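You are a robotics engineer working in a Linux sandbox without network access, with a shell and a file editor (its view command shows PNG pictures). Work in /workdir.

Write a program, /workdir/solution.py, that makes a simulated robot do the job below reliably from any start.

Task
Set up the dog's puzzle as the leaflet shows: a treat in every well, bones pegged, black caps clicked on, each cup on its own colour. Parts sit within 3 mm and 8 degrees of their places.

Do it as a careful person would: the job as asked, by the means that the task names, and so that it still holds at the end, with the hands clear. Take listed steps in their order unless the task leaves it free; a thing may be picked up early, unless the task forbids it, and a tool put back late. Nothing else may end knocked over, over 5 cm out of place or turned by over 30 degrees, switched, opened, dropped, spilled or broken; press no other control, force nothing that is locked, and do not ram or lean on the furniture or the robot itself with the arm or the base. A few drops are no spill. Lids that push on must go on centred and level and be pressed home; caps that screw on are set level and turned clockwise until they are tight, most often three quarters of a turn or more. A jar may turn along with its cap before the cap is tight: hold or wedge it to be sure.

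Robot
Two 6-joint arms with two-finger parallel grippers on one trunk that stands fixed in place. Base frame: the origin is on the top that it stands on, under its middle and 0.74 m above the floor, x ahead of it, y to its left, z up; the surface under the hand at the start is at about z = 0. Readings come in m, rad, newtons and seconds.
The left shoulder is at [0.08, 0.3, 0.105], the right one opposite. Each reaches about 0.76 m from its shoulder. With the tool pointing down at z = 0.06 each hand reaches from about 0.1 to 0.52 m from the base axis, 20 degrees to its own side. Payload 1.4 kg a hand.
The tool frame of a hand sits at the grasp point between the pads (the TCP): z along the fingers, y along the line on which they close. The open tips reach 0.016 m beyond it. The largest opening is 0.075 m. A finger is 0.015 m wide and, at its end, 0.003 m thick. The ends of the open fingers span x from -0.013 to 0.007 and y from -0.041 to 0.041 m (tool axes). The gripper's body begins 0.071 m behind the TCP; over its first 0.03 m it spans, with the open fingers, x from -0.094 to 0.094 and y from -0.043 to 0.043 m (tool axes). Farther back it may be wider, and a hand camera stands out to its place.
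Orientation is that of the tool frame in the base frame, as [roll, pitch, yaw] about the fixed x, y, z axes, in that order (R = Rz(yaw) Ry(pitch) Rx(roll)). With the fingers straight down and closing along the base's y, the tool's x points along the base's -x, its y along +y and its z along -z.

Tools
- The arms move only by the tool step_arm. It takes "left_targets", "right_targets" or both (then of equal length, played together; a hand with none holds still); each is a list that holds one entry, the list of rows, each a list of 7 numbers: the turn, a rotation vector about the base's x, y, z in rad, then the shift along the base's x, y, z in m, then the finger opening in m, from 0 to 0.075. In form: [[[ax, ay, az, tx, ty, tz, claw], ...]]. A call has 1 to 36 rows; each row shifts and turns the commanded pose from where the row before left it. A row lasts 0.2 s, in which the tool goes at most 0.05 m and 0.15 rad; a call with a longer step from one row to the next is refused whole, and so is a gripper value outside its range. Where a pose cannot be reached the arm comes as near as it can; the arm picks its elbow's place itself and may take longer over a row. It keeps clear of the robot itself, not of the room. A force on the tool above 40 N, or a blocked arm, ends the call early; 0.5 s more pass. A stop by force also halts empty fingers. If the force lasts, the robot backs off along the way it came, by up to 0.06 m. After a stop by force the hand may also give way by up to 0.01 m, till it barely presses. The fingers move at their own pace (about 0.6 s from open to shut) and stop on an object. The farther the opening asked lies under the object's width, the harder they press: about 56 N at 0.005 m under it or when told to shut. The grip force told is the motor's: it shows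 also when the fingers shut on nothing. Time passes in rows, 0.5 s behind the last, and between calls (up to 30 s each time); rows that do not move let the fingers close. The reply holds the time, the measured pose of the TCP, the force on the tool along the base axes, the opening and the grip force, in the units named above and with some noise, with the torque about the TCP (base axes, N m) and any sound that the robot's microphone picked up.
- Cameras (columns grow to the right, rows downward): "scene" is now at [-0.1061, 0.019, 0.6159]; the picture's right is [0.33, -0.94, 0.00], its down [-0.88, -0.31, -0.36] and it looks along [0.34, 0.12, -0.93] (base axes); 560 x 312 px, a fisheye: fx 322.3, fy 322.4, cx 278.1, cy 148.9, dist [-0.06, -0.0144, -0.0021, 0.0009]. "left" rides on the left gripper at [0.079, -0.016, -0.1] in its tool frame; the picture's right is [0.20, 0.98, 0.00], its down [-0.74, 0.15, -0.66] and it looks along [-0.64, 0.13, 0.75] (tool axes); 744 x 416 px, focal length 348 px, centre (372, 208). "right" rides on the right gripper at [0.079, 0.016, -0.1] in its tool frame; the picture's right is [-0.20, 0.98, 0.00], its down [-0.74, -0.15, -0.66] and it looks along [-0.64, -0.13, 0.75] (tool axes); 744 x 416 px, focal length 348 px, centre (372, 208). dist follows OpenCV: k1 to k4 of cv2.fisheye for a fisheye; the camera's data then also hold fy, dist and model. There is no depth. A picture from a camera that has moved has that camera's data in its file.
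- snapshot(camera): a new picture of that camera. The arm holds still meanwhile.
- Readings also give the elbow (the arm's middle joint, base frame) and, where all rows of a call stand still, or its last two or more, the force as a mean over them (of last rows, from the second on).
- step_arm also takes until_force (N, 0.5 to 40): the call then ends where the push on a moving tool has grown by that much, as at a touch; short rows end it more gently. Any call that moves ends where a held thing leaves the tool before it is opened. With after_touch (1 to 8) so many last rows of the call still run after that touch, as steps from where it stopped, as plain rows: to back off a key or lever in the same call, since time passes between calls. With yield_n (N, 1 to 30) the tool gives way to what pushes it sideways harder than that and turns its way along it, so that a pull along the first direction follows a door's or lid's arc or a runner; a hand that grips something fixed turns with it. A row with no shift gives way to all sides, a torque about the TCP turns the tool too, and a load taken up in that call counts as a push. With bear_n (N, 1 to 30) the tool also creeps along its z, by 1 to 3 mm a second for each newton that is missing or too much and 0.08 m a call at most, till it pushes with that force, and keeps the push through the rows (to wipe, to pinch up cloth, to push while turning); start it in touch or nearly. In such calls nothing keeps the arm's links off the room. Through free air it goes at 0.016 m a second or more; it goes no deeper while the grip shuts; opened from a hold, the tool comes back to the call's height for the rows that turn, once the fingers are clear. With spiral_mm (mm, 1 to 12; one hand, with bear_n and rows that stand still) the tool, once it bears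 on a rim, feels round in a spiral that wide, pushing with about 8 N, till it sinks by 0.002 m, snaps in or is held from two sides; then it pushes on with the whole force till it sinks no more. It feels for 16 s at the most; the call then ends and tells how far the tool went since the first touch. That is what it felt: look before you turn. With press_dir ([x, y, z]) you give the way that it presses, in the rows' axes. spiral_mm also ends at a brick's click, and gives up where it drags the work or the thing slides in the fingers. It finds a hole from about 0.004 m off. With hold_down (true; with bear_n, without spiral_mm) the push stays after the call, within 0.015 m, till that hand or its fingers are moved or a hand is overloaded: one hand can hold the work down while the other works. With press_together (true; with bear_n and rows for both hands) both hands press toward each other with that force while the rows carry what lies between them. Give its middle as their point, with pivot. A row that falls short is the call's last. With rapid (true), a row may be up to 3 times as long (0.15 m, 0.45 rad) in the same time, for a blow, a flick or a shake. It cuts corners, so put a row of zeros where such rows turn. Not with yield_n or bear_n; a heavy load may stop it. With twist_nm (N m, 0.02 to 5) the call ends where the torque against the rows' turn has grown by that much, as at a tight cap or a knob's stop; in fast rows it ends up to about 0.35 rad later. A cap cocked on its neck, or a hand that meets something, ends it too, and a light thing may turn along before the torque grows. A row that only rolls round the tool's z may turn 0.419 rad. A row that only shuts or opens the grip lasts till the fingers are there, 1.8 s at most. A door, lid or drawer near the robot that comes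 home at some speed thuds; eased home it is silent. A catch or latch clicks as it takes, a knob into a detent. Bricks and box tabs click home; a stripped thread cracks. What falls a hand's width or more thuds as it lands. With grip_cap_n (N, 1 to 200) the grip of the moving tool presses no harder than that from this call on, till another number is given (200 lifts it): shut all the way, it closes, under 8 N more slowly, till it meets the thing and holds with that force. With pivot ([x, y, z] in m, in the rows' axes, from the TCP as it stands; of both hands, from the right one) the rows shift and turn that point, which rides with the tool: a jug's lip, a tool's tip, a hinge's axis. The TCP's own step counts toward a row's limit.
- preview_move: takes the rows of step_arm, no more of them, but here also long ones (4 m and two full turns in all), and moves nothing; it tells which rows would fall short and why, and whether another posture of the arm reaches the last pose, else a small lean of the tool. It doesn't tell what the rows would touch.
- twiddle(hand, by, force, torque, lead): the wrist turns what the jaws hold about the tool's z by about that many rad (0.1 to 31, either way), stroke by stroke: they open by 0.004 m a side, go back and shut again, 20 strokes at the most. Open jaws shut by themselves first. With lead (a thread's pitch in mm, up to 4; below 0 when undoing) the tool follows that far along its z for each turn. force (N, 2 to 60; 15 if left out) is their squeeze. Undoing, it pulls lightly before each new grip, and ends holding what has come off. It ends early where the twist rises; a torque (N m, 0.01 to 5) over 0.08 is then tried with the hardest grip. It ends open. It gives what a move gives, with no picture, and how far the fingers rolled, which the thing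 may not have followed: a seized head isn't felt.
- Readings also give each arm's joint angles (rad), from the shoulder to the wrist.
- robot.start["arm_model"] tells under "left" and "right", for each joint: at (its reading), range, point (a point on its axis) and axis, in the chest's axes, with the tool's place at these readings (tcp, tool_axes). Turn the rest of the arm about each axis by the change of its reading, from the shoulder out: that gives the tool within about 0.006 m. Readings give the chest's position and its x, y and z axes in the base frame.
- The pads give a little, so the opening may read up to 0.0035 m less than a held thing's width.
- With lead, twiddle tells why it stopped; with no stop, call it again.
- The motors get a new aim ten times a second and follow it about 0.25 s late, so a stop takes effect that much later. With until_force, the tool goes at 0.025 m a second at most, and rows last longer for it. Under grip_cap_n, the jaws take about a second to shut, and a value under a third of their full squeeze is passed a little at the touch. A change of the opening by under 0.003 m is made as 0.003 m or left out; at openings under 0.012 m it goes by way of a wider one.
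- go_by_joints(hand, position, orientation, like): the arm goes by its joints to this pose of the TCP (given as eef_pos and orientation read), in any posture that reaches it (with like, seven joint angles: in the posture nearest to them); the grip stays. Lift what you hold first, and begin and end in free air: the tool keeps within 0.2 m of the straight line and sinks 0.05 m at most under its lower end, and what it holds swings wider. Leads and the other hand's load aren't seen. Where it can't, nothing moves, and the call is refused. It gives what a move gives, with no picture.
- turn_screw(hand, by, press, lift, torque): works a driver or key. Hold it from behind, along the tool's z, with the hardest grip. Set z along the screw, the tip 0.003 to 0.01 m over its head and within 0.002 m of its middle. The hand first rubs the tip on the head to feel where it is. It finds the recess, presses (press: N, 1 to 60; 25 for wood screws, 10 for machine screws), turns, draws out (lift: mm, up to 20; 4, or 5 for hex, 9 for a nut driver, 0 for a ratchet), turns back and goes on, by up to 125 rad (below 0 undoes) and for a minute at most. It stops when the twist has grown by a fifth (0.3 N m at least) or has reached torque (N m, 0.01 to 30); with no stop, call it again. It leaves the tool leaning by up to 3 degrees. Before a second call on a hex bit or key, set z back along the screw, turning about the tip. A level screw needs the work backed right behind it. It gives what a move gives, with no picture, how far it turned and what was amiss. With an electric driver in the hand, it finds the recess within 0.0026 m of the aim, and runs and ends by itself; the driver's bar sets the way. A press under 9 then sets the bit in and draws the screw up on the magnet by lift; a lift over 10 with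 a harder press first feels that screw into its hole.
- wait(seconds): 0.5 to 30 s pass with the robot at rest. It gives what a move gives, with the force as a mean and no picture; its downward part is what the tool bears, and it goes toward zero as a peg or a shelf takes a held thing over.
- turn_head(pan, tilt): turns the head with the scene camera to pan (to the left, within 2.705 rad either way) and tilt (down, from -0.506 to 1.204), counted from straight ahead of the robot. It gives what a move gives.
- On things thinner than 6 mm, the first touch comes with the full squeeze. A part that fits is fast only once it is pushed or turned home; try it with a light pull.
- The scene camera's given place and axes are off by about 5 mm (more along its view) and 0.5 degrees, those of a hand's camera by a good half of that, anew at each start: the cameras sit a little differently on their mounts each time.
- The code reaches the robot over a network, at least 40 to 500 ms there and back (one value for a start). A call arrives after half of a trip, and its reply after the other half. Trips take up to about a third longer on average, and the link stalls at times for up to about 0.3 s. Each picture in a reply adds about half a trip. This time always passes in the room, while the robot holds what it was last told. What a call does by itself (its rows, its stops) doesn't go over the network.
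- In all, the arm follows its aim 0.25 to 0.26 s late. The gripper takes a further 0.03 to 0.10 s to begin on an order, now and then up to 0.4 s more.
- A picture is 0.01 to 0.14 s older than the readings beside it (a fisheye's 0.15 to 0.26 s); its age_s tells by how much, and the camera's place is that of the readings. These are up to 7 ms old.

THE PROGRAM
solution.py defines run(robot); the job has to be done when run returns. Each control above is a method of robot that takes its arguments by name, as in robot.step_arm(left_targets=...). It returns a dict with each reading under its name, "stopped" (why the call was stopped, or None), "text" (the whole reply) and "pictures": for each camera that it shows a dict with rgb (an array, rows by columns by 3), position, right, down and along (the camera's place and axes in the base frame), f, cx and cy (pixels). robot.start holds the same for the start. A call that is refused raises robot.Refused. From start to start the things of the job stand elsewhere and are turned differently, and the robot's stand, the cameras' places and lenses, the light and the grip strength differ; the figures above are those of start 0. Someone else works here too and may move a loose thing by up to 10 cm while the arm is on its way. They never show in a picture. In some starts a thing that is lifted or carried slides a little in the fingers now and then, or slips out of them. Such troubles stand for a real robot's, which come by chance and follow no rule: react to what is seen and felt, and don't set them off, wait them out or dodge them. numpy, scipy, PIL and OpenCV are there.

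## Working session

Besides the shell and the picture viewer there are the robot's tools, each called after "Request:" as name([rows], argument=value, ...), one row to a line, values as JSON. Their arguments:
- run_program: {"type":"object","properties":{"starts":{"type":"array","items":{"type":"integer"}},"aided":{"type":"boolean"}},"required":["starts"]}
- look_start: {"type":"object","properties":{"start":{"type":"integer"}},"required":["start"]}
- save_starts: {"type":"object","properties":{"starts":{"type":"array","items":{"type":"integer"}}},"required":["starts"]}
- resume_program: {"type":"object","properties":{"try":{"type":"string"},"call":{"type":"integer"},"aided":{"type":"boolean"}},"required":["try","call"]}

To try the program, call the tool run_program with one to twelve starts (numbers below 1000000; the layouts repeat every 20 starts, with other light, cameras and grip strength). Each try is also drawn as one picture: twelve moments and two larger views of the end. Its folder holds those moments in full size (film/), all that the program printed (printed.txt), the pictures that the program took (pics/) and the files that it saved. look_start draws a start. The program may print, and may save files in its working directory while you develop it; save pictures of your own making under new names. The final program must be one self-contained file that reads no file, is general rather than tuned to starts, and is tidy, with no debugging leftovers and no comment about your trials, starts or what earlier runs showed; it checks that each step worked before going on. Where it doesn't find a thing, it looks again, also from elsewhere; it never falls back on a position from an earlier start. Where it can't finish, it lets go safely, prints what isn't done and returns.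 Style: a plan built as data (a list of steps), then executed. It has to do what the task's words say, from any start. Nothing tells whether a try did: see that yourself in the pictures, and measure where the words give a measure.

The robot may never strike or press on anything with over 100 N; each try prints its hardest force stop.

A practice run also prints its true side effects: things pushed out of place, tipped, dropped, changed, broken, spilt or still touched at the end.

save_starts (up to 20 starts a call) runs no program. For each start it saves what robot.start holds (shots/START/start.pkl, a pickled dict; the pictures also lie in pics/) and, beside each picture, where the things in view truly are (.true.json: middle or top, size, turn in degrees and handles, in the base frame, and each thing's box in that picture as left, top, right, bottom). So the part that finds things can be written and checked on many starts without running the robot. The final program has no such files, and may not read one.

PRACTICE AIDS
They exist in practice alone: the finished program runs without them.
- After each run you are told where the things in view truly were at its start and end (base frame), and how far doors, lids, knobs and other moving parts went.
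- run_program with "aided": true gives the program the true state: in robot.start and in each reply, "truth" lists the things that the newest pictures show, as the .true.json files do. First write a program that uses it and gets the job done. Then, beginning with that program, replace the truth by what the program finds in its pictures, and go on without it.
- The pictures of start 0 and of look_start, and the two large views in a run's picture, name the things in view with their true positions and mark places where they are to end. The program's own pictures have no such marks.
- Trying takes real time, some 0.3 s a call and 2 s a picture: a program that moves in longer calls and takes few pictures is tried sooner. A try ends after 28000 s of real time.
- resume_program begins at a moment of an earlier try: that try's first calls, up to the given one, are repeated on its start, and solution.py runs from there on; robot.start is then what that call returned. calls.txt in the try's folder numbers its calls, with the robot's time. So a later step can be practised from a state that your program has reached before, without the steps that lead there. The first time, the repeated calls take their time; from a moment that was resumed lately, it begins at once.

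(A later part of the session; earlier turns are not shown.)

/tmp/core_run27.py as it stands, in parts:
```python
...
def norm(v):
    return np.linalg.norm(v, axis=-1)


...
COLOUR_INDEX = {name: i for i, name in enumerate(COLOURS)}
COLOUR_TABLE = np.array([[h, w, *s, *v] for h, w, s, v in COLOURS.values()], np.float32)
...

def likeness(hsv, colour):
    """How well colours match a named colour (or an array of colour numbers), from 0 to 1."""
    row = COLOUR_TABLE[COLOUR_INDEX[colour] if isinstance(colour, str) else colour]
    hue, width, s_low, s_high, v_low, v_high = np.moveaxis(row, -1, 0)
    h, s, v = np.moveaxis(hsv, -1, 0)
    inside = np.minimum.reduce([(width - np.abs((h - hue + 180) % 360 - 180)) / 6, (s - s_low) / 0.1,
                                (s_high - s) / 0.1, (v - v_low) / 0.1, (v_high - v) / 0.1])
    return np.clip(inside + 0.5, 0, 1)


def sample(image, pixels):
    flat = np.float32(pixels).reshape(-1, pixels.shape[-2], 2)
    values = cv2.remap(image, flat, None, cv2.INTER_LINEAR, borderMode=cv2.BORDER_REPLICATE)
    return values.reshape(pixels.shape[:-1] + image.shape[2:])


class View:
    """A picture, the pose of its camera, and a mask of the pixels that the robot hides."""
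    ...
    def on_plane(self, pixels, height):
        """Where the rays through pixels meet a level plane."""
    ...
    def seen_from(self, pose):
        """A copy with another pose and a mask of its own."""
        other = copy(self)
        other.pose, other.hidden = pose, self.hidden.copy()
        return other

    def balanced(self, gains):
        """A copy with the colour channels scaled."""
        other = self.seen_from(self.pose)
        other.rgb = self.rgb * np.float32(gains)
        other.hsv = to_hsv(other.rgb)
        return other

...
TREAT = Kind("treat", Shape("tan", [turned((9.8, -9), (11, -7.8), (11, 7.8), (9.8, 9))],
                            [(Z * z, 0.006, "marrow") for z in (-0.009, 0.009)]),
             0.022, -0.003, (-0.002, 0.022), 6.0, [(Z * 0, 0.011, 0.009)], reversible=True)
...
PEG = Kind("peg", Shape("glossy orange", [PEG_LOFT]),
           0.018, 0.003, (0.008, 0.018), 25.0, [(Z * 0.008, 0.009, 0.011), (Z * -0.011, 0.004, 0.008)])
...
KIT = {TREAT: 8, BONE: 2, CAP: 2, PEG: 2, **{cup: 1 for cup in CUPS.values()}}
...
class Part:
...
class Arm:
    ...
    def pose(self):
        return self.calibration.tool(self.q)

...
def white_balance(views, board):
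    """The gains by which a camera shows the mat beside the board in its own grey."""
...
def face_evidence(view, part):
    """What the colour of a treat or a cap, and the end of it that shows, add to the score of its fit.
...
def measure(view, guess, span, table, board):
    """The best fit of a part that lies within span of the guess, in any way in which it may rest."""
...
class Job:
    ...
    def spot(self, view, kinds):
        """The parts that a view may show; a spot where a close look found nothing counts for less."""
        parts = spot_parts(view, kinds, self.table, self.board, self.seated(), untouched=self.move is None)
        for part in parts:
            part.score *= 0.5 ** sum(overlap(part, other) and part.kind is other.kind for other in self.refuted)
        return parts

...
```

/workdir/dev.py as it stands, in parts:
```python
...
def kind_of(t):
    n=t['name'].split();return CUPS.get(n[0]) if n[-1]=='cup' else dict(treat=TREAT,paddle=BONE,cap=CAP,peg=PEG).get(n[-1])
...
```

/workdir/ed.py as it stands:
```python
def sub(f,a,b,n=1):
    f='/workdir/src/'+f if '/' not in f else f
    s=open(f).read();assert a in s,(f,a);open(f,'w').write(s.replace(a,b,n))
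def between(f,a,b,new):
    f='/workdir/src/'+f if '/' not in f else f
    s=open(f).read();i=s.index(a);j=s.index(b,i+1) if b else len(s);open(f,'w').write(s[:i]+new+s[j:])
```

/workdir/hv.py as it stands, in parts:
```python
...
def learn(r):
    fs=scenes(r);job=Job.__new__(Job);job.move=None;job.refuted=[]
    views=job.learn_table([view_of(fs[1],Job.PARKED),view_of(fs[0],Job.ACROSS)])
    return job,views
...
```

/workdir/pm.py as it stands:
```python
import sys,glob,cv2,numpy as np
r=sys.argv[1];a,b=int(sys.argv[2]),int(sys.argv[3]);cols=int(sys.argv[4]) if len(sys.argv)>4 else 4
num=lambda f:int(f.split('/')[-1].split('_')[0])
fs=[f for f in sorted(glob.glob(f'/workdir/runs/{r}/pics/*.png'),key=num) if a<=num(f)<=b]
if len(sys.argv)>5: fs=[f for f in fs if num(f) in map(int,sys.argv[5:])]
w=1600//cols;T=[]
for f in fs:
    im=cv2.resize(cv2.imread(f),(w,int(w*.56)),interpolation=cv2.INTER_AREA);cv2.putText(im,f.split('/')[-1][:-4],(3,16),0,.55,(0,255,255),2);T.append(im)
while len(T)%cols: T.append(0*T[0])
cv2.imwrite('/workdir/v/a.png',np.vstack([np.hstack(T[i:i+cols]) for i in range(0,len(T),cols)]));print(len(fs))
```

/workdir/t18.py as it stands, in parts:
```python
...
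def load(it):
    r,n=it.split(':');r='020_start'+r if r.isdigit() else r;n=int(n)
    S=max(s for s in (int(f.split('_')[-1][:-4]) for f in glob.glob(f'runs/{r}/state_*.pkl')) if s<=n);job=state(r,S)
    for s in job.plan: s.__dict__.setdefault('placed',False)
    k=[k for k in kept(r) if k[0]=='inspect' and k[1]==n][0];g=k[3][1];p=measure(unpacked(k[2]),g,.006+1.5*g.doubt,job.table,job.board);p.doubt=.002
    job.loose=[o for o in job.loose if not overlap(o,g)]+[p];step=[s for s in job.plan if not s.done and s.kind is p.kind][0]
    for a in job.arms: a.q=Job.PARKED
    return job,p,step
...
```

```bash
cd /workdir; cp core.py /tmp/core_run27.py; (time python3 t27.py 100 140 > /tmp/base_a.txt) 2>&1 | grep real & (time python3 t27.py 140 180 > /tmp/base_b.txt) 2>&1 | grep real; wait; cat /tmp/base_a.txt /tmp/base_b.txt | awk 'NF>11' | cut -d' ' -f1,9- | cut -c1-200
```

```text
real	1m1.080s
real	1m4.326s
100 1 590 v0.52 treat 0.30@228,188 treat 0.00@422,375 green cup 0.00@450,170 red cup 0.00@381,220 yellow cup 0.00@488,18 purple cup 0.00@365,371 peg 0.00@426,-21 bone 0.00@370,-280 F cap 0.81@257,-313
101 1 614 v0.50 treat 0.00@427,313 treat 0.00@354,351 green cup 0.00@460,75 yellow cup 0.00@425,162 purple cup 0.00@368,276 peg 0.00@448,-151 bone 0.00@370,-280 peg 0.00@440,-253 F cap 0.84@182,-210 F
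102 1 850 v0.45 treat 0.00@362,340 treat 0.00@318,256 green cup 0.00@419,176 yellow cup 0.00@473,-7 purple cup 0.00@376,270 peg 0.00@472,-227 bone 0.00@370,-280 F cap 0.88@249,-298 F cap 0.48@291,-284
103 586 v0.52 treat 0.30@199,188 green cup 0.00@486,-122 red cup 0.00@450,245 yellow cup 0.00@474,72 purple cup 0.00@372,195 bone 0.00@408,-247 peg 0.00@422,-111 F cap 0.90@122,-181 F cap 0.83@166,-24
104 1 962 v0.53 treat 0.00@230,320 treat 0.40@250,261 treat 0.00@324,385 treat 0.00@400,283 treat 0.40@298,255 treat 0.00@345,283 green cup 0.00@464,73 bone 0.00@455,-230 peg 0.00@493,-58 bone 0.00@37
105 1 787 v0.49 treat 0.00@412,289 treat 0.00@402,372 treat 0.00@521,211 green cup 0.00@376,189 red cup 0.00@350,280 yellow cup 0.00@456,105 peg 0.00@455,10 bone 0.00@370,-280 peg 0.00@388,-365 F cap 
106 0 603 v0.50 treat 0.00@231,448 treat 0.00@383,681 treat 0.00@446,679 green cup 0.00@442,422 red cup 0.00@410,552
107 1 615 v0.51 treat 0.00@262,371 treat 0.00@331,357 treat 0.00@390,318 treat 0.00@364,252 treat 0.00@499,253 green cup 0.00@492,134 yellow cup 0.00@408,188 purple cup 0.00@388,383 peg 0.00@452,29 F 
108 1 542 v0.48 treat 0.00@365,320 green cup 0.00@465,158 red cup 0.00@358,232 yellow cup 0.00@447,40 peg 0.00@449,-105 F cap 0.87@237,-322 F cap 0.85@243,-232
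109 1 491 v0.49 treat 0.00@371,305 treat 0.00@341,255 treat 0.00@335,358 green cup 0.00@483,108 red cup 0.00@464,223 peg 0.00@476,20 F cap 0.78@213,-194 F cap 0.75@201,-286
111 565 v0.44 bone 0.00@455,-480 peg 0.00@387,-588 F cap 0.51@299,-467
112 1 588 v0.44 treat 0.00@314,277 treat 0.00@408,310 treat 0.00@446,239 treat 0.00@301,355 green cup 0.00@475,153 red cup 0.00@358,218 yellow cup 0.00@470,-9 bone 0.00@470,-262 peg 0.00@450,-107 F ca
114 1 832 v0.49 treat 0.00@114,222 treat 0.00@383,277 green cup 0.00@409,161 yellow cup 0.00@428,-56 bone 0.00@424,-215 peg 0.00@427,39 peg 0.00@356,-230
116 1 554 v0.53 treat 0.00@368,201 treat 0.00@361,334 green cup 0.00@484,93 red cup 0.00@394,266 yellow cup 0.00@465,-35 peg 0.00@454,-234 bone 0.00@370,-280 F cap 0.92@114,-161 F cap 0.88@221,-260
117 905 v0.45 treat 0.00@329,389 F treat 0.51@393,-431
118 819 v0.58 F cap 0.83@66,-83 F cap 0.78@182,-158 F treat 0.52@408,-398
119 837 v0.46 treat 0.00@453,170 green cup 0.00@450,61 purple cup 0.00@513,201 peg 0.00@427,-205 F cap 0.73@174,-224
120 1 680 v0.42 treat 0.00@289,358 green cup 0.00@450,170 red cup 0.00@381,220 yellow cup 0.00@488,18 purple cup 0.00@365,371 peg 0.00@426,-21 F cap 0.86@259,-301 F cap 0.80@189,-216
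121 678 v0.53 treat 0.00@520,268 treat 0.00@427,313 treat 0.00@354,351 green cup 0.00@460,75 red cup 0.00@490,198 yellow cup 0.00@425,162 purple cup 0.00@368,276 peg 0.00@448,-151 bone 0.00@370,-280 p
122 780 v0.46 treat 0.00@362,340 treat 0.00@318,256 green cup 0.00@419,176 yellow cup 0.00@473,-7 purple cup 0.00@376,270 peg 0.00@472,-227 bone 0.00@370,-280 F cap 0.86@251,-301 F cap 0.82@27,-142
123 1 886 v0.40 treat 0.29@199,188 green cup 0.00@486,-122 red cup 0.00@450,245 yellow cup 0.00@474,72 purple cup 0.00@372,195 bone 0.00@408,-247 peg 0.00@422,-111 F cap 0.91@117,-177 F cap 0.81@158,-
124 1 961 v0.44 treat 0.00@230,320 treat 0.40@250,261 treat 0.00@324,385 treat 0.00@400,283 treat 0.40@298,255 treat 0.00@345,283 green cup 0.00@464,73 bone 0.00@455,-230 peg 0.00@493,-58 bone 0.00@37
125 1 675 v0.54 treat 0.00@273,221 treat 0.00@275,275 treat 0.00@412,289 treat 0.00@402,372 treat 0.00@521,211 green cup 0.00@376,189 red cup 0.00@350,280 yellow cup 0.00@456,105 purple cup 0.00@512,2
127 1 750 v0.44 treat 0.00@331,357 treat 0.00@390,318 treat 0.00@364,252 treat 0.00@499,253 green cup 0.00@492,134 yellow cup 0.00@408,188 purple cup 0.00@388,383 peg 0.00@452,29 F cap 0.87@217,-256 F
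128 1 841 v0.61 treat 0.00@365,320 green cup 0.00@465,158 red cup 0.00@358,232 yellow cup 0.00@447,40 peg 0.00@449,-105 F cap 0.92@237,-238 F cap 0.87@233,-331
129 1 501 v0.47 treat 0.30@205,189 treat 0.00@371,305 treat 0.00@341,255 treat 0.00@335,358 green cup 0.00@483,108 red cup 0.00@464,223 peg 0.00@476,20 F cap 0.74@207,-188 F cap 0.72@195,-280 F peg 0.
130 153 v0.50 F cap 0.93@89,-447
131 1266 v0.56 F cap 0.52@295,-475
132 1 823 v0.39 treat 0.00@314,277 treat 0.00@408,310 treat 0.00@446,239 green cup 0.00@475,153 red cup 0.00@358,218 yellow cup 0.00@470,-9 bone 0.00@470,-262 peg 0.00@450,-107 bone 0.00@370,-280 F ca
134 1 622 v0.47 treat 0.00@383,277 green cup 0.00@409,161 yellow cup 0.00@428,-56 bone 0.00@424,-215 peg 0.00@427,39 peg 0.00@356,-230 F cap 0.46@249,-236
136 1 635 v0.41 treat 0.00@368,201 treat 0.00@361,334 green cup 0.00@484,93 red cup 0.00@394,266 yellow cup 0.00@465,-35 purple cup 0.00@480,262 peg 0.00@454,-234 F cap 0.85@122,-166 F cap 0.63@233,-2
137 746 v0.54 F cap 0.84@184,-309
138 1 876 v0.40 green cup 0.00@458,207 bone 0.00@455,-180 peg 0.00@448,38 bone 0.00@370,-180 peg 0.00@296,-242 F cap 0.76@184,-148
139 558 v0.46 treat 0.32@311,327 treat 0.00@453,170 green cup 0.00@450,61 purple cup 0.00@513,201 peg 0.00@427,-205 peg 0.00@412,-434 F cap 0.83@180,-228 F cap 0.59@295,-272
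140 686 v0.47 green cup 0.00@450,170 red cup 0.00@381,220 yellow cup 0.00@488,18 purple cup 0.00@365,371 peg 0.00@426,-21 bone 0.00@370,-280 F cap 0.84@267,-307 F cap 0.83@194,-224
141 1 867 v0.48 treat 0.00@520,268 treat 0.00@427,313 treat 0.00@354,351 green cup 0.00@460,75 red cup 0.00@490,198 yellow cup 0.00@425,162 purple cup 0.00@368,276 peg 0.00@448,-151 bone 0.00@370,-280
142 525 v0.45 treat 0.00@362,340 treat 0.00@318,256 green cup 0.00@419,176 yellow cup 0.00@473,-7 purple cup 0.00@376,270 peg 0.00@472,-227 F cap 0.86@17,-146 F cap 0.85@241,-306
143 1 607 v0.44 green cup 0.00@486,-122 red cup 0.00@450,245 yellow cup 0.00@474,72 purple cup 0.00@372,195 bone 0.00@408,-247 peg 0.00@422,-111 F cap 0.80@119,-168 F cap 0.75@158,-240
144 1 998 v0.51 treat 0.00@230,320 treat 0.40@250,261 treat 0.25@324,385 treat 0.00@400,283 treat 0.40@298,255 treat 0.00@345,283 green cup 0.00@464,73 bone 0.00@455,-230 peg 0.00@493,-58 bone 0.00@37
145 1 576 v0.46 treat 0.00@412,289 treat 0.00@402,372 treat 0.00@521,211 green cup 0.00@376,189 red cup 0.00@350,280 yellow cup 0.00@456,105 purple cup 0.00@512,273 peg 0.00@455,10 peg 0.00@388,-365 F
147 1 793 v0.56 treat 0.00@390,318 treat 0.00@364,252 green cup 0.00@492,134 yellow cup 0.00@408,188 purple cup 0.00@388,383 peg 0.00@452,29 F cap 0.86@221,-248 F cap 0.79@194,-204
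148 1 720 v0.53 treat 0.00@365,320 green cup 0.00@465,158 red cup 0.00@358,232 yellow cup 0.00@447,40 peg 0.00@449,-105 bone 0.00@370,-280 F cap 0.88@245,-319 F cap 0.82@249,-228
149 847 v0.50 treat 0.00@277,375 treat 0.00@371,305 treat 0.00@341,255 treat 0.00@335,358 green cup 0.00@483,108 red cup 0.00@464,223 peg 0.00@476,20 F cap 0.80@198,-282 F cap 0.70@210,-190
150 1 630 v0.49 F bone 0.49@390,-432
151 1 85 v0.44 F treat 0.85@95,-78 F cap 0.51@301,-415
152 775 v0.45 treat 0.00@314,277 treat 0.00@408,310 treat 0.00@446,239 treat 0.00@301,355 green cup 0.00@475,153 red cup 0.00@358,218 yellow cup 0.00@470,-9 bone 0.00@470,-262 peg 0.00@450,-107 F cap 
154 1 736 v0.52 treat 0.00@383,277 green cup 0.00@409,161 yellow cup 0.00@428,-56 bone 0.00@424,-215 peg 0.00@427,39 peg 0.00@356,-230 F cap 0.51@148,144
156 1 858 v0.66 treat 0.00@368,201 treat 0.00@361,334 green cup 0.00@484,93 red cup 0.00@394,266 yellow cup 0.00@465,-35 peg 0.00@454,-234 bone 0.00@370,-280 F cap 0.86@115,-165 F cap 0.84@225,-264
157 769 v0.47 treat 0.00@329,389 green cup 0.00@435,146 bone 0.00@405,-230 peg 0.00@405,77 peg 0.00@333,-340
158 732 v0.62 F cap 0.76@176,-152
159 550 v0.55 treat 0.38@311,327 treat 0.00@453,170 green cup 0.00@450,61 purple cup 0.00@513,201 peg 0.00@427,-205 peg 0.00@412,-434 F cap 0.78@170,-234
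160 1 724 v0.40 green cup 0.00@450,170 red cup 0.00@381,220 yellow cup 0.00@488,18 purple cup 0.00@365,371 peg 0.00@426,-21 bone 0.00@370,-280 F cap 0.84@271,-302 F cap 0.72@198,-218
161 693 v0.47 treat 0.00@272,202 treat 0.00@246,373 treat 0.00@246,250 treat 0.00@520,268 treat 0.00@427,313 treat 0.00@354,351 treat 0.00@293,144 green cup 0.00@460,75 red cup 0.00@490,198 yellow cup
162 1 470 v0.59 treat 0.00@217,166 treat 0.00@273,270 treat 0.00@362,340 treat 0.00@318,256 treat 0.00@308,203 treat 0.00@293,144 green cup 0.00@419,176 yellow cup 0.00@473,-7 purple cup 0.00@376,270 
163 1 571 v0.52 green cup 0.00@486,-122 red cup 0.00@450,245 yellow cup 0.00@474,72 purple cup 0.00@372,195 bone 0.00@408,-247 peg 0.00@422,-111 F cap 0.85@116,-164 F cap 0.81@164,-242 F bone 0.48@368
164 1 692 v0.51 treat 0.00@230,320 treat 0.40@250,261 treat 0.00@324,385 treat 0.00@400,283 treat 0.00@298,255 treat 0.00@345,283 green cup 0.00@464,73 yellow cup 0.00@344,218 bone 0.00@455,-230 peg 0
165 1 527 v0.52 treat 0.00@273,221 treat 0.00@275,275 treat 0.00@412,289 treat 0.00@402,372 treat 0.00@521,211 green cup 0.00@376,189 red cup 0.00@350,280 yellow cup 0.00@456,105 purple cup 0.00@512,2
166 1 314 v0.42 treat 0.00@383,681
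167 1 576 v0.53 treat 0.25@262,371 treat 0.00@331,357 treat 0.00@390,318 treat 0.00@364,252 treat 0.00@499,253 green cup 0.00@492,134 yellow cup 0.00@408,188 purple cup 0.00@388,383 peg 0.00@452,29 F 
168 1 676 v0.57 treat 0.00@365,320 green cup 0.00@465,158 red cup 0.00@358,232 yellow cup 0.00@447,40 peg 0.00@449,-105 bone 0.00@370,-280 F cap 0.85@231,-323 F cap 0.83@235,-234
169 592 v0.54 treat 0.00@277,375 treat 0.00@232,301 treat 0.00@371,305 treat 0.00@292,261 treat 0.00@341,255 treat 0.00@335,358 green cup 0.00@483,108 red cup 0.00@464,223 yellow cup 0.00@319,159 peg 
170 1 144 v0.44 treat 0.00@159,-89 F treat 0.64@343,-595
171 260 v0.61 peg 0.37@305,-430 F green cup 0.75@449,-334
172 1 583 v0.44 treat 0.00@408,310 treat 0.00@446,239 green cup 0.00@475,153 red cup 0.00@358,218 yellow cup 0.00@470,-9 bone 0.00@470,-262 peg 0.00@450,-107 bone 0.00@370,-280 F cap 0.87@261,-325 F c
174 1 715 v0.52 treat 0.00@383,277 green cup 0.00@409,161 yellow cup 0.00@428,-56 bone 0.00@424,-215 peg 0.00@427,39 peg 0.00@356,-230 F cap 0.57@239,-240
176 1 878 v0.44 treat 0.00@368,201 treat 0.00@361,334 green cup 0.00@484,93 red cup 0.00@394,266 yellow cup 0.00@465,-35 peg 0.00@454,-234 bone 0.00@370,-280 F cap 0.82@132,-173 F cap 0.73@239,-268
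177 837 v0.51 F treat 0.58@402,-437
178 1 515 v0.53 F cap 0.77@172,-152 F treat 0.74@376,-436 F treat 0.73@399,-397
179 745 v0.56 treat 0.00@240,295 treat 0.00@250,137 treat 0.00@276,200 treat 0.00@358,177 treat 0.00@311,327 treat 0.00@335,253 treat 0.00@453,170 green cup 0.00@450,61 yellow cup 0.00@349,117 purple 
```

```bash
cd /workdir; cat > t41.py <<'EOF'
"""t41.py core-file exposure: first head survey of past runs against the layouts' truth"""
import sys,importlib.util,collections
spec=importlib.util.spec_from_file_location('core',sys.argv[1]);m=importlib.util.module_from_spec(spec);sys.modules['core']=m;spec.loader.exec_module(m)
import hv
from hv import *
m.log=lambda *a:None
E=float(sys.argv[2]);p0=hv.pic
def pic(f):
    j=p0(f);j['rgb']=np.uint8(np.clip(j['rgb']*E,0,255));return j
hv.pic=pic
def layout(n):
    out={}
    for k in [n%20]+list(range(100+n%20,180,20)):
        for f in glob.glob(f'shots/{k}/pics/*.true.json'):
            T=json.load(open(f));T=T if isinstance(T,list) else T.get('things',T)
            for t in T:
                if kind_of(t): out[t['name']]=t
    return list(out.values())
miss=collections.Counter();false=collections.Counter();tot=0
for r in sorted(sum([glob.glob('runs/'+g) for g in sys.argv[3:]],[])):
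    r=r[5:];n=int(r.split('start')[1])
    try: job,views=learn(r)
    except Exception as e: print(r,'ERR',e);continue
    parts=[p for v in views for p in job.spot(v,KIT)];used=set();out=[]
    for t in layout(n):
        k=kind_of(t);c=np.array(t['centre']);near=[p for p in parts if p.kind is k and norm((p.pose[0]-c)[:2])<0.028]
        used|={id(p) for p in near};sc=max([p.score for p in near],default=0);tot+=1
        if sc<0.42: out.append('%s %.2f@%d,%d'%(k.name,sc,c[0]*1000,c[1]*1000));miss[k.name]+=1
    F=[p for p in parts if id(p) not in used and p.score>0.45]
    for p in F: false[p.kind.name]+=1;out.append('F %s %.2f@%d,%d'%(p.kind.name,p.score,p.pose[0][0]*1000,p.pose[0][1]*1000))
    if out and os.environ.get('V'): print(r,'clip %.1f%%'%(100*(views[0].hsv[...,2]>.97).mean()),*out,flush=True)
print(sys.argv[1],E,tot,'missed',dict(miss),'false',dict(false))
EOF
(V=1 python3 t41.py /tmp/core_run27.py 1.0 '02[0167]_*' > /tmp/a.txt 2>&1 &  python3 t41.py /tmp/core_run27.py 1.3 '02[0167]_*' > /tmp/b.txt 2>&1; wait); cut -c1-260 /tmp/a.txt /tmp/b.txt
```

```text
020_start1 clip 0.1% F treat 0.99@249,250 F treat 0.99@275,202 F treat 0.98@431,315 F cap 0.92@140,-291 F peg 0.90@446,-150 F treat 0.83@125,120 F cap 0.79@178,-206 F bone 0.72@500,-371 F treat 0.59@357,353 F treat 0.49@245,375 F treat 0.99@249,250 F treat 0.9
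020_start10 clip 10.5% F treat 0.99@265,36 F treat 0.99@301,4 F treat 0.99@389,114 F cap 0.93@247,-409 F treat 0.90@166,-24 F bone 0.79@466,-480 F treat 0.74@263,158 F treat 0.72@305,160 F cap 0.63@295,-419 F peg 0.58@352,-584 F treat 0.99@265,36 F treat 0.99@
020_start11 clip 0.2% F treat 0.99@267,-28 F treat 0.99@345,120 F treat 0.98@401,-8 F peg 0.91@306,-430 F cap 0.85@188,-433 F treat 0.80@182,-10 F treat 0.80@150,-61 F bone 0.79@465,-480 F treat 0.77@95,-81 F cap 0.50@297,-475 F treat 0.99@267,-28 F treat 0.98
020_start13 clip 0.0% F treat 0.99@160,-114 F treat 0.99@219,66 F treat 0.99@249,-74 F treat 0.99@301,-54 F peg 0.93@395,-274 F treat 0.84@79,-124 F bone 0.70@447,-620 F treat 0.55@180,132 F treat 0.51@449,-34 F treat 0.99@160,-114 F treat 0.99@249,-74 F treat
020_start14 clip 0.0% F treat 0.99@219,194 F treat 0.98@385,278 F treat 0.86@132,162 F cap 0.83@58,-156 F bone 0.79@435,-212 F treat 0.73@200,411 F treat 0.56@115,225 F treat 0.49@233,413 F treat 0.99@219,194 F treat 0.83@134,162 F cap 0.83@58,-154 F bone 0.75
020_start15 clip 0.0% F treat 1.00@190,8 F treat 0.99@277,-26 F peg 0.91@377,-457 F treat 0.87@28,-114 F treat 0.85@210,102 F treat 0.81@297,98 F bone 0.71@437,-634 F cap 0.66@243,-529 F cap 0.58@245,-467 F treat 0.48@105,-128 F treat 0.46@-6,362 F treat 1.00@
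020_start18 clip 0.0% F treat 0.99@253,339 F treat 0.99@313,355 F treat 0.98@453,294 F treat 0.88@24,130 F peg 0.87@446,39 F treat 0.85@186,266 F treat 0.80@263,459 F bone 0.79@474,-180 F cap 0.78@178,-150 F treat 0.46@497,307 F treat 0.99@253,339 F treat 0.99
020_start19 clip 3.7% F treat 0.99@251,138 F treat 0.99@279,200 F treat 0.99@361,178 F treat 0.99@337,254 F peg 0.91@434,-207 F cap 0.89@253,-403 F treat 0.83@95,40 F bone 0.78@467,-328 F cap 0.76@178,-228 F treat 0.74@243,296 F treat 0.99@251,138 F treat 0.99
020_start3 clip 0.0% F treat 0.99@200,188 F treat 0.99@265,204 F treat 0.98@291,288 F treat 0.98@267,244 F peg 0.93@427,-112 F treat 0.91@449,323 F treat 0.86@132,160 F cap 0.82@123,-177 F bone 0.80@407,-256 F cap 0.74@166,-240 F treat 0.70@317,333 F treat 0.9
020_start5 clip 0.0% treat 0.40@445,354 F treat 0.99@275,222 F treat 0.99@277,276 F treat 0.96@415,288 F peg 0.88@452,7 F cap 0.85@125,-173 F treat 0.81@125,150 F cap 0.75@168,-262 F bone 0.73@477,-344 F treat 0.99@275,222 F treat 0.99@277,276 F peg 0.88@452,7
020_start6 clip 0.0% F treat 0.99@233,451 F treat 0.98@321,519 F treat 0.96@241,618 F peg 0.90@444,142 F cap 0.88@111,97 F bone 0.79@391,44 F treat 0.57@379,680 F treat 0.54@437,660 F cap 0.89@113,97 F cap 0.86@283,431 F bone 0.73@397,43
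020_start9 clip 0.2% F treat 0.99@206,190 F treat 0.99@295,262 F treat 0.99@343,256 F treat 0.99@233,303 F treat 0.99@373,305 F treat 0.86@186,108 F bone 0.80@463,-280 F cap 0.78@212,-190 F cap 0.78@200,-282 F treat 0.99@295,262 F treat 0.99@206,190 F treat 0.
021_start21 clip 0.1% F treat 0.99@275,202 F treat 0.99@249,250 F treat 0.98@429,315 F cap 0.92@138,-289 F peg 0.88@448,-150 F treat 0.85@127,120 F cap 0.80@180,-204 F bone 0.72@501,-371 F treat 0.54@357,353 F treat 0.47@245,375 F treat 0.99@275,202 F treat 0.
021_start23 clip 3.9% F treat 0.99@265,206 F treat 0.99@265,244 F treat 0.99@200,190 F treat 0.99@291,288 F treat 0.96@447,323 F peg 0.91@427,-110 F cap 0.90@121,-177 F treat 0.86@313,329 F bone 0.79@404,-254 F cap 0.79@166,-248 F treat 0.78@131,160 F treat 0.
021_start25 clip 7.2% F treat 0.99@275,222 F treat 0.99@279,276 F treat 0.98@413,290 F treat 0.89@125,150 F cap 0.88@125,-171 F peg 0.87@452,7 F bone 0.75@478,-346 F cap 0.74@166,-260 F treat 0.56@499,206 F treat 0.99@279,276 F treat 0.99@277,222 F cap 0.88@12
021_start26 clip 0.0% F treat 0.99@233,451 F treat 0.98@321,517 F treat 0.93@239,616 F peg 0.91@444,142 F cap 0.89@113,97 F bone 0.82@391,44 F treat 0.56@435,656 F treat 0.55@377,660 F peg 0.91@444,142 F cap 0.90@113,97 F bone 0.79@392,44
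021_start29 clip 0.0% F treat 0.99@206,190 F treat 0.99@235,301 F treat 0.99@295,260 F treat 0.99@345,256 F treat 0.98@373,305 F treat 0.80@186,108 F bone 0.79@470,-281 F cap 0.75@213,-190 F cap 0.70@200,-284 F treat 0.99@206,190 F treat 0.99@235,301 F treat 0
021_start30 clip 0.0% cap 0.00@93,-461 F treat 0.99@263,36 F treat 0.99@299,4 F treat 0.96@389,112 F cap 0.88@247,-407 F treat 0.87@166,-24 F treat 0.81@305,160 F treat 0.80@263,160 F bone 0.74@471,-482 F peg 0.73@351,-580 F treat 0.61@156,-87 F cap 0.51@295,-
021_start31 clip 3.0% F treat 0.99@345,120 F treat 0.99@267,-26 F treat 0.97@399,-8 F peg 0.93@304,-430 F treat 0.88@182,-8 F treat 0.85@97,-81 F cap 0.84@190,-433 F bone 0.83@464,-481 F treat 0.81@150,-61 F treat 0.99@345,120 F treat 0.99@267,-26 F treat 0.97
021_start33 clip 1.0% F treat 1.00@160,-114 F treat 1.00@219,66 F treat 1.00@251,-76 F treat 0.99@301,-54 F peg 0.92@395,-274 F treat 0.87@78,-126 F bone 0.76@446,-619 F treat 0.65@447,-32 F cap 0.51@247,-465 F cap 0.51@247,-525 F treat 1.00@160,-114 F treat 1
021_start34 clip 5.4% F treat 1.00@219,194 F treat 0.99@385,278 F treat 0.86@132,162 F cap 0.82@52,-152 F bone 0.78@435,-212 F treat 0.70@200,411 F treat 0.67@113,224 F treat 0.55@233,415 F treat 1.00@219,194 F treat 0.87@134,164 F cap 0.81@52,-152 F bone 0.75
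021_start35 clip 3.0% F treat 0.99@190,8 F treat 0.99@277,-26 F peg 0.92@377,-457 F treat 0.87@28,-113 F treat 0.85@297,98 F treat 0.80@211,100 F bone 0.71@434,-630 F treat 0.58@349,128 F treat 0.53@113,-130 F treat 1.00@190,8 F treat 0.99@277,-26 F peg 0.91@3
021_start38 clip 5.1% F treat 0.98@313,353 F treat 0.98@253,337 F treat 0.96@453,294 F peg 0.87@444,37 F bone 0.81@466,-178 F treat 0.81@24,130 F cap 0.75@178,-148 F treat 0.74@186,264 F treat 0.98@313,353 F treat 0.98@251,335 F peg 0.87@446,37 F treat 0.81@24
021_start39 clip 0.1% F treat 0.99@253,138 F treat 0.99@279,200 F treat 0.99@337,254 F treat 0.99@361,178 F peg 0.91@434,-207 F cap 0.90@255,-401 F treat 0.87@95,40 F treat 0.80@243,296 F cap 0.78@178,-228 F bone 0.77@473,-332 F treat 0.51@305,313 F treat 0.99
026_start115 clip 0.0% F treat 1.00@192,8 F treat 1.00@277,-26 F peg 0.90@377,-457 F treat 0.89@28,-112 F treat 0.86@210,100 F treat 0.83@297,100 F bone 0.72@437,-632 F cap 0.62@243,-529 F treat 0.48@-6,362 F treat 1.00@192,8 F treat 1.00@277,-26 F cap 0.91@83
026_start129 clip 0.0% F treat 0.99@206,190 F treat 0.99@233,303 F treat 0.99@343,256 F treat 0.99@295,260 F treat 0.99@375,307 F treat 0.88@186,110 F bone 0.81@463,-279 F cap 0.77@212,-190 F cap 0.69@200,-282 F treat 0.66@269,359 F treat 1.00@206,190 F treat 
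026_start139 clip 0.1% F treat 0.99@253,138 F treat 0.99@279,200 F treat 0.99@339,254 F treat 0.99@361,178 F peg 0.92@434,-207 F cap 0.91@255,-399 F cap 0.83@178,-226 F treat 0.78@95,40 F bone 0.75@472,-331 F treat 0.68@243,298 F treat 0.99@253,138 F treat 0.9
026_start143 clip 2.3% F treat 0.99@200,188 F treat 0.99@267,244 F treat 0.99@291,288 F treat 0.99@263,206 F treat 0.94@447,323 F peg 0.94@427,-110 F treat 0.89@315,331 F treat 0.85@131,160 F bone 0.83@405,-255 F cap 0.79@125,-177 F cap 0.67@168,-256 F treat 0
026_start147 clip 4.2% F treat 0.99@200,144 F treat 0.99@239,236 F treat 0.99@367,254 F treat 0.98@391,321 F peg 0.87@448,29 F cap 0.86@223,-252 F treat 0.83@117,110 F cap 0.82@200,-208 F bone 0.77@488,-340 F treat 0.54@335,361 F treat 0.99@200,144 F treat 0.9
026_start160 clip 0.0% F treat 1.00@231,188 F treat 0.99@283,216 F peg 0.89@428,-21 F cap 0.87@263,-309 F treat 0.87@113,128 F treat 0.84@166,105 F bone 0.77@468,-280 F cap 0.72@192,-224 F treat 0.67@293,361 F treat 0.55@495,290 F treat 1.00@231,188 F treat 0.
026_start166 clip 0.1% F treat 0.98@233,449 F treat 0.95@321,515 F peg 0.90@446,142 F treat 0.89@239,616 F cap 0.82@113,97 F bone 0.82@393,45 F treat 0.70@373,676 F cap 0.83@115,97 F bone 0.80@393,45
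026_start174 clip 1.6% F treat 0.99@219,194 F treat 0.98@387,278 F cap 0.84@50,-154 F treat 0.82@134,162 F bone 0.79@435,-212 F treat 0.64@200,411 F treat 0.56@117,226 F treat 0.99@219,194 F cap 0.84@52,-154 F treat 0.82@134,162 F bone 0.71@438,-212 F treat 0.
026_start176 clip 0.3% F treat 0.99@233,148 F treat 0.99@299,206 F treat 0.99@251,254 F treat 0.98@369,204 F peg 0.87@448,-230 F cap 0.85@123,-169 F treat 0.84@54,99 F treat 0.79@99,185 F cap 0.74@229,-266 F bone 0.74@485,-324 F treat 0.69@363,337 F treat 0.99
026_start201 clip 6.2% F treat 0.99@275,204 F treat 0.99@249,250 F treat 0.98@429,315 F cap 0.95@140,-291 F peg 0.90@446,-149 F cap 0.85@180,-204 F treat 0.83@127,120 F bone 0.72@501,-371 F treat 0.66@499,262 F treat 0.64@359,355 F treat 0.49@245,375 F treat 0
026_start210 clip 0.0% F treat 1.00@263,36 F treat 0.99@301,4 F treat 0.99@389,114 F cap 0.90@245,-409 F treat 0.83@166,-24 F bone 0.78@470,-482 F treat 0.77@305,160 F treat 0.73@263,160 F peg 0.67@352,-584 F cap 0.54@295,-477 F treat 1.00@263,36 F treat 0.99@
026_start213 clip 4.6% F treat 1.00@160,-114 F treat 1.00@219,66 F treat 0.99@249,-74 F treat 0.99@301,-54 F peg 0.92@395,-274 F treat 0.83@78,-126 F bone 0.73@446,-619 F treat 0.47@463,-34 F treat 1.00@160,-114 F treat 1.00@219,66 F treat 0.99@249,-74 F treat
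027_start301 clip 0.0% F treat 0.99@275,202 F treat 0.99@249,250 F treat 0.98@429,315 F cap 0.92@140,-289 F peg 0.89@446,-150 F treat 0.82@127,120 F cap 0.75@178,-208 F bone 0.73@502,-372 F treat 0.64@499,262 F treat 0.52@357,353 F treat 1.00@275,202 F treat 0
027_start303 clip 3.7% F treat 0.99@265,206 F treat 0.99@200,188 F treat 0.99@267,244 F treat 0.99@291,288 F treat 0.94@447,323 F peg 0.94@427,-112 F cap 0.90@125,-179 F treat 0.87@315,329 F bone 0.81@405,-255 F cap 0.80@166,-252 F treat 0.77@132,160 F treat 0
027_start305 clip 10.1% treat 0.41@445,354 peg 0.00@388,-365 F treat 1.00@275,222 F treat 0.99@277,276 F treat 0.92@413,288 F treat 0.91@401,-373 F treat 0.87@125,150 F cap 0.80@129,-169 F bone 0.74@472,-340 F treat 0.72@463,12 F cap 0.71@174,-262 F treat 0.59
027_start306 clip 0.1% F treat 0.99@233,449 F treat 0.96@319,517 F peg 0.91@444,140 F treat 0.91@239,614 F cap 0.81@115,97 F bone 0.80@392,45 F treat 0.58@375,674 F peg 0.91@444,140 F cap 0.83@115,97 F bone 0.77@392,44
027_start309 clip 0.1% F treat 0.99@206,190 F treat 0.99@295,262 F treat 0.99@343,256 F treat 0.99@235,302 F treat 0.98@373,307 F cap 0.83@213,-190 F peg 0.81@480,23 F treat 0.80@186,110 F cap 0.79@200,-284 F bone 0.77@473,-278 F treat 0.99@206,190 F treat 0.9
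027_start310 clip 5.9% F treat 1.00@265,36 F treat 0.99@299,4 F treat 0.99@389,114 F treat 0.88@166,-24 F cap 0.86@245,-407 F bone 0.80@468,-480 F treat 0.79@263,158 F treat 0.70@305,158 F peg 0.66@350,-580 F cap 0.51@297,-475 F treat 0.50@148,-89 F treat 0.99
027_start311 clip 0.3% F treat 1.00@267,-28 F treat 0.99@401,-10 F treat 0.99@347,122 F treat 0.94@182,-10 F peg 0.92@306,-432 F treat 0.92@150,-61 F treat 0.86@97,-81 F cap 0.86@188,-435 F bone 0.78@470,-481 F treat 1.00@267,-28 F treat 0.99@401,-10 F treat 0
027_start313 clip 1.7% F treat 1.00@160,-114 F treat 1.00@219,66 F treat 0.99@249,-74 F treat 0.99@301,-54 F peg 0.91@391,-274 F treat 0.82@78,-124 F bone 0.74@446,-619 F treat 0.57@447,-34 F treat 1.00@160,-114 F treat 1.00@219,66 F treat 0.99@249,-74 F treat
027_start314 clip 0.0% F treat 0.99@219,194 F treat 0.99@387,278 F cap 0.83@52,-154 F treat 0.83@134,164 F bone 0.78@435,-211 F treat 0.68@200,411 F treat 0.60@117,226 F treat 0.52@233,415 F treat 0.99@219,194 F cap 0.83@50,-154 F treat 0.81@134,164 F bone 0.7
027_start315 clip 0.0% F treat 0.99@190,8 F treat 0.99@277,-26 F peg 0.90@369,-450 F treat 0.87@297,100 F treat 0.87@28,-113 F treat 0.83@211,100 F bone 0.70@434,-629 F treat 0.59@115,-132 F treat 0.51@349,128 F treat 0.99@190,8 F treat 0.99@277,-26 F treat 0.
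027_start318 clip 0.0% F treat 0.99@253,339 F treat 0.99@315,353 F treat 0.98@453,294 F treat 0.89@186,266 F peg 0.88@444,37 F treat 0.87@24,130 F cap 0.84@178,-152 F bone 0.83@470,-180 F treat 0.67@263,459 F treat 0.65@495,305 F treat 0.99@253,339 F treat 0.9
027_start319 clip 2.8% F treat 1.00@253,138 F treat 0.99@361,178 F treat 0.99@279,200 F treat 0.99@339,254 F cap 0.91@255,-399 F peg 0.91@434,-207 F treat 0.88@95,40 F treat 0.85@243,298 F cap 0.80@178,-226 F bone 0.78@470,-329 F treat 1.00@253,138 F treat 0.9
/tmp/core_run27.py 1.0 351 missed {'treat': 2, 'cap': 1, 'peg': 1} false {'treat': 528, 'cap': 151, 'peg': 66, 'bone': 66, 'yellow cup': 1}
/tmp/core_run27.py 1.3 351 missed {'treat': 2, 'peg': 2, 'cap': 1, 'yellow cup': 1} false {'treat': 532, 'cap': 145, 'peg': 69, 'bone': 66}
```

```bash
cd /workdir; python3 - <<'EOF'
from ed import *
sub('/workdir/t41.py',"if kind_of(t): out[t['name']]=t","if kind_of(t) and not any(norm(np.array(t['centre'])-u['centre'])<.012 for u in out.values()): out[len(out)]=t")
between('b_vision.py','def likeness(hsv, colour):','def sample(','''def glare(brightness):
    """How far a colour's strongest channel is into its limit, from 0 to 1."""
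    return np.clip((brightness - 0.92) / 0.08, 0, 1)


def likeness(hsv, colour):
    """How well colours match a named colour (or an array of colour numbers), from 0 to 1.

    Glare makes a colour paler, and moves its hue toward the nearest of yellow, cyan and magenta.
    """
    row = COLOUR_TABLE[COLOUR_INDEX[colour] if isinstance(colour, str) else colour]
    hue, width, s_low, s_high, v_low, v_high = np.moveaxis(row, -1, 0)
    h, s, v = np.moveaxis(hsv, -1, 0)
    drift, paling = 6 * glare(v) * np.sign(60 - hue % 120), 0.15 * glare(v)
    inside = np.minimum.reduce([(width + np.abs(drift) - np.abs((h - hue - drift + 180) % 360 - 180)) / 6,
                                (s + paling - s_low) / 0.1, (s_high - s) / 0.1, (v - v_low) / 0.1, (v_high - v) / 0.1])
    return np.clip(inside + 0.5, 0, 1)


''')
sub('b_vision.py','''        """A copy with the colour channels scaled."""
        other = self.seen_from(self.pose)
        other.rgb = self.rgb * np.float32(gains)
''','''        """A copy with the colour channels scaled, but for those at their limit."""
        other = self.seen_from(self.pose)
        other.rgb = self.rgb * (np.float32(gains) + glare(self.rgb / 255) * (1 - np.float32(gains)))
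''')
EOF
./build.sh
(V=1 python3 t41.py /tmp/core_run27.py 1.0 '02[0167]_*' > /tmp/a.txt 2>&1 ;  python3 t41.py /tmp/core_run27.py 1.3 '02[0167]_*' > /tmp/b.txt 2>&1) & (V=1 python3 t41.py core.py 1.0 '02[0167]_*' > /tmp/c.txt 2>&1 ;  python3 t41.py core.py 1.3 '02[0167]_*' > /tmp/d.txt 2>&1); wait; tail -qn1 /tmp/[abcd].txt; grep 305 /tmp/a.txt /tmp/c.txt | cut -c1-300
```

```text
/tmp/core_run27.py 1.0 772 missed {'treat': 27, 'peg': 9, 'cap': 1} false {'cap': 135, 'treat': 16, 'bone': 4, 'peg': 3, 'yellow cup': 1}
/tmp/core_run27.py 1.3 772 missed {'treat': 26, 'peg': 9, 'cap': 1, 'yellow cup': 1} false {'cap': 129, 'treat': 21, 'bone': 5, 'peg': 3}
core.py 1.0 772 missed {'treat': 27, 'peg': 9, 'cap': 1} false {'cap': 135, 'treat': 16, 'bone': 4, 'peg': 3}
core.py 1.3 772 missed {'treat': 23, 'peg': 8, 'cap': 1} false {'cap': 129, 'treat': 19, 'bone': 5, 'peg': 3, 'yellow cup': 1}
/tmp/a.txt:027_start305 clip 10.1% treat 0.18@231,372 treat 0.41@445,354 peg 0.00@455,10 peg 0.00@388,-365 F treat 0.91@401,-373 F cap 0.80@129,-169 F treat 0.72@463,12 F cap 0.71@174,-262 F yellow cup 0.52@439,452 F cap 0.84@127,-169 F treat 0.73@463,12 F cap 0.70@174,-262
/tmp/c.txt:027_start305 clip 11.7% treat 0.23@231,372 treat 0.31@445,354 peg 0.00@455,10 peg 0.00@388,-365 F treat 0.91@401,-373 F cap 0.80@129,-169 F treat 0.72@463,12 F cap 0.71@174,-262 F cap 0.84@127,-169 F treat 0.73@463,12 F cap 0.70@174,-262
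```

```bash
cd /workdir; cat > t42.py <<'EOF'
import sys,importlib.util,collections
spec=importlib.util.spec_from_file_location('core',sys.argv[1]);m=importlib.util.module_from_spec(spec);sys.modules['core']=m;spec.loader.exec_module(m)
from hv import *
m.log=lambda *a:None
r='027_start305';job,views=learn(r)
fs=sorted(glob.glob(f'runs/{r}/pics/*left.png'),key=num)[1:8]
g=white_balance([View(pic(f)) for f in fs],job.board);print('gains',g*100)
for f,x,y,kind in (('270_left',368,132,TREAT),('276_left',370,140,TREAT),('278_left',405,145,TREAT),('278_left',330,190,TREAT),('276_left',305,180,TREAT),('128_right',356,105,TREAT),('128_right',356,105,PEG)):
    v=View(pic(f'runs/{r}/pics/{f}.png')).balanced(g);c=v.on_plane([x,y],0.01)
    p=measure(v,Part(kind,(c,np.eye(3)),.5),0.015,job.table,job.board)
    sp=[round(float(q.score),2) for q in job.spot(v,[kind]) if norm((q.pose[0]-c)[:2])<.025]
    print(f,kind.name,'%.2f'%p.score,'face %.2f'%(face_evidence(v,p) if kind is TREAT else 0),np.int32(p.pose[0]*1000),'tilt %d'%np.degrees(p.tilt),'spot',sp)
EOF
python3 t42.py /tmp/core_run27.py; python3 t42.py core.py; grep -v "^ *$" runs/027_start305/printed.txt | head -30
```

```text
gains [ 90.1 100.  107.2]
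270_left treat 0.23 face -0.11 [142 154  11] tilt 90 spot [0.3]
276_left treat 0.82 face -0.09 [401 367  12] tilt 31 spot [0.81]
278_left treat 0.13 face 0.06 [401 373  11] tilt 89 spot [0.96]
278_left treat 0.00 face -0.24 [393 355  20] tilt 89 spot []
276_left treat 0.25 face -0.23 [445 350   9] tilt 3 spot [0.94]
128_right treat 0.33 face 0.06 [ 392 -369   20] tilt 90 spot [0.95]
128_right peg 0.61 face 0.00 [ 387 -363   28] tilt 1 spot [0.92]
gains [ 90.1 100.  107.2]
270_left treat 0.81 face 0.06 [141 153  11] tilt 92 spot [0.32]
276_left treat 0.65 face -0.09 [401 367  12] tilt 30 spot [0.82]
278_left treat 0.67 face 0.21 [399 369  12] tilt 23 spot [0.94]
278_left treat 0.01 face -0.24 [391 355  20] tilt 89 spot []
276_left treat 0.31 face -0.26 [445 350   9] tilt 3 spot [0.94]
128_right treat 0.32 face 0.06 [ 392 -369   20] tilt 90 spot [0.95]
128_right peg 0.68 face 0.00 [ 387 -364   28] tilt 1 spot [0.93]
treat 1: the treat is not where it was seen
treat 5: the treat is not where it was seen
treat 5: the treat is not where it was seen
treat 5: the treat is not where it was seen
treat 5: the treat is not where it was seen
treat 8: the treat is not where it was seen
treat 8: the treat is not where it was seen
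treat 8: the treat is not where it was seen
treat 8: no treat is to be seen
```

```bash
cd /workdir; python3 pm.py 027_start305 270 278 2 270 276 278 274
```

```text
4
```

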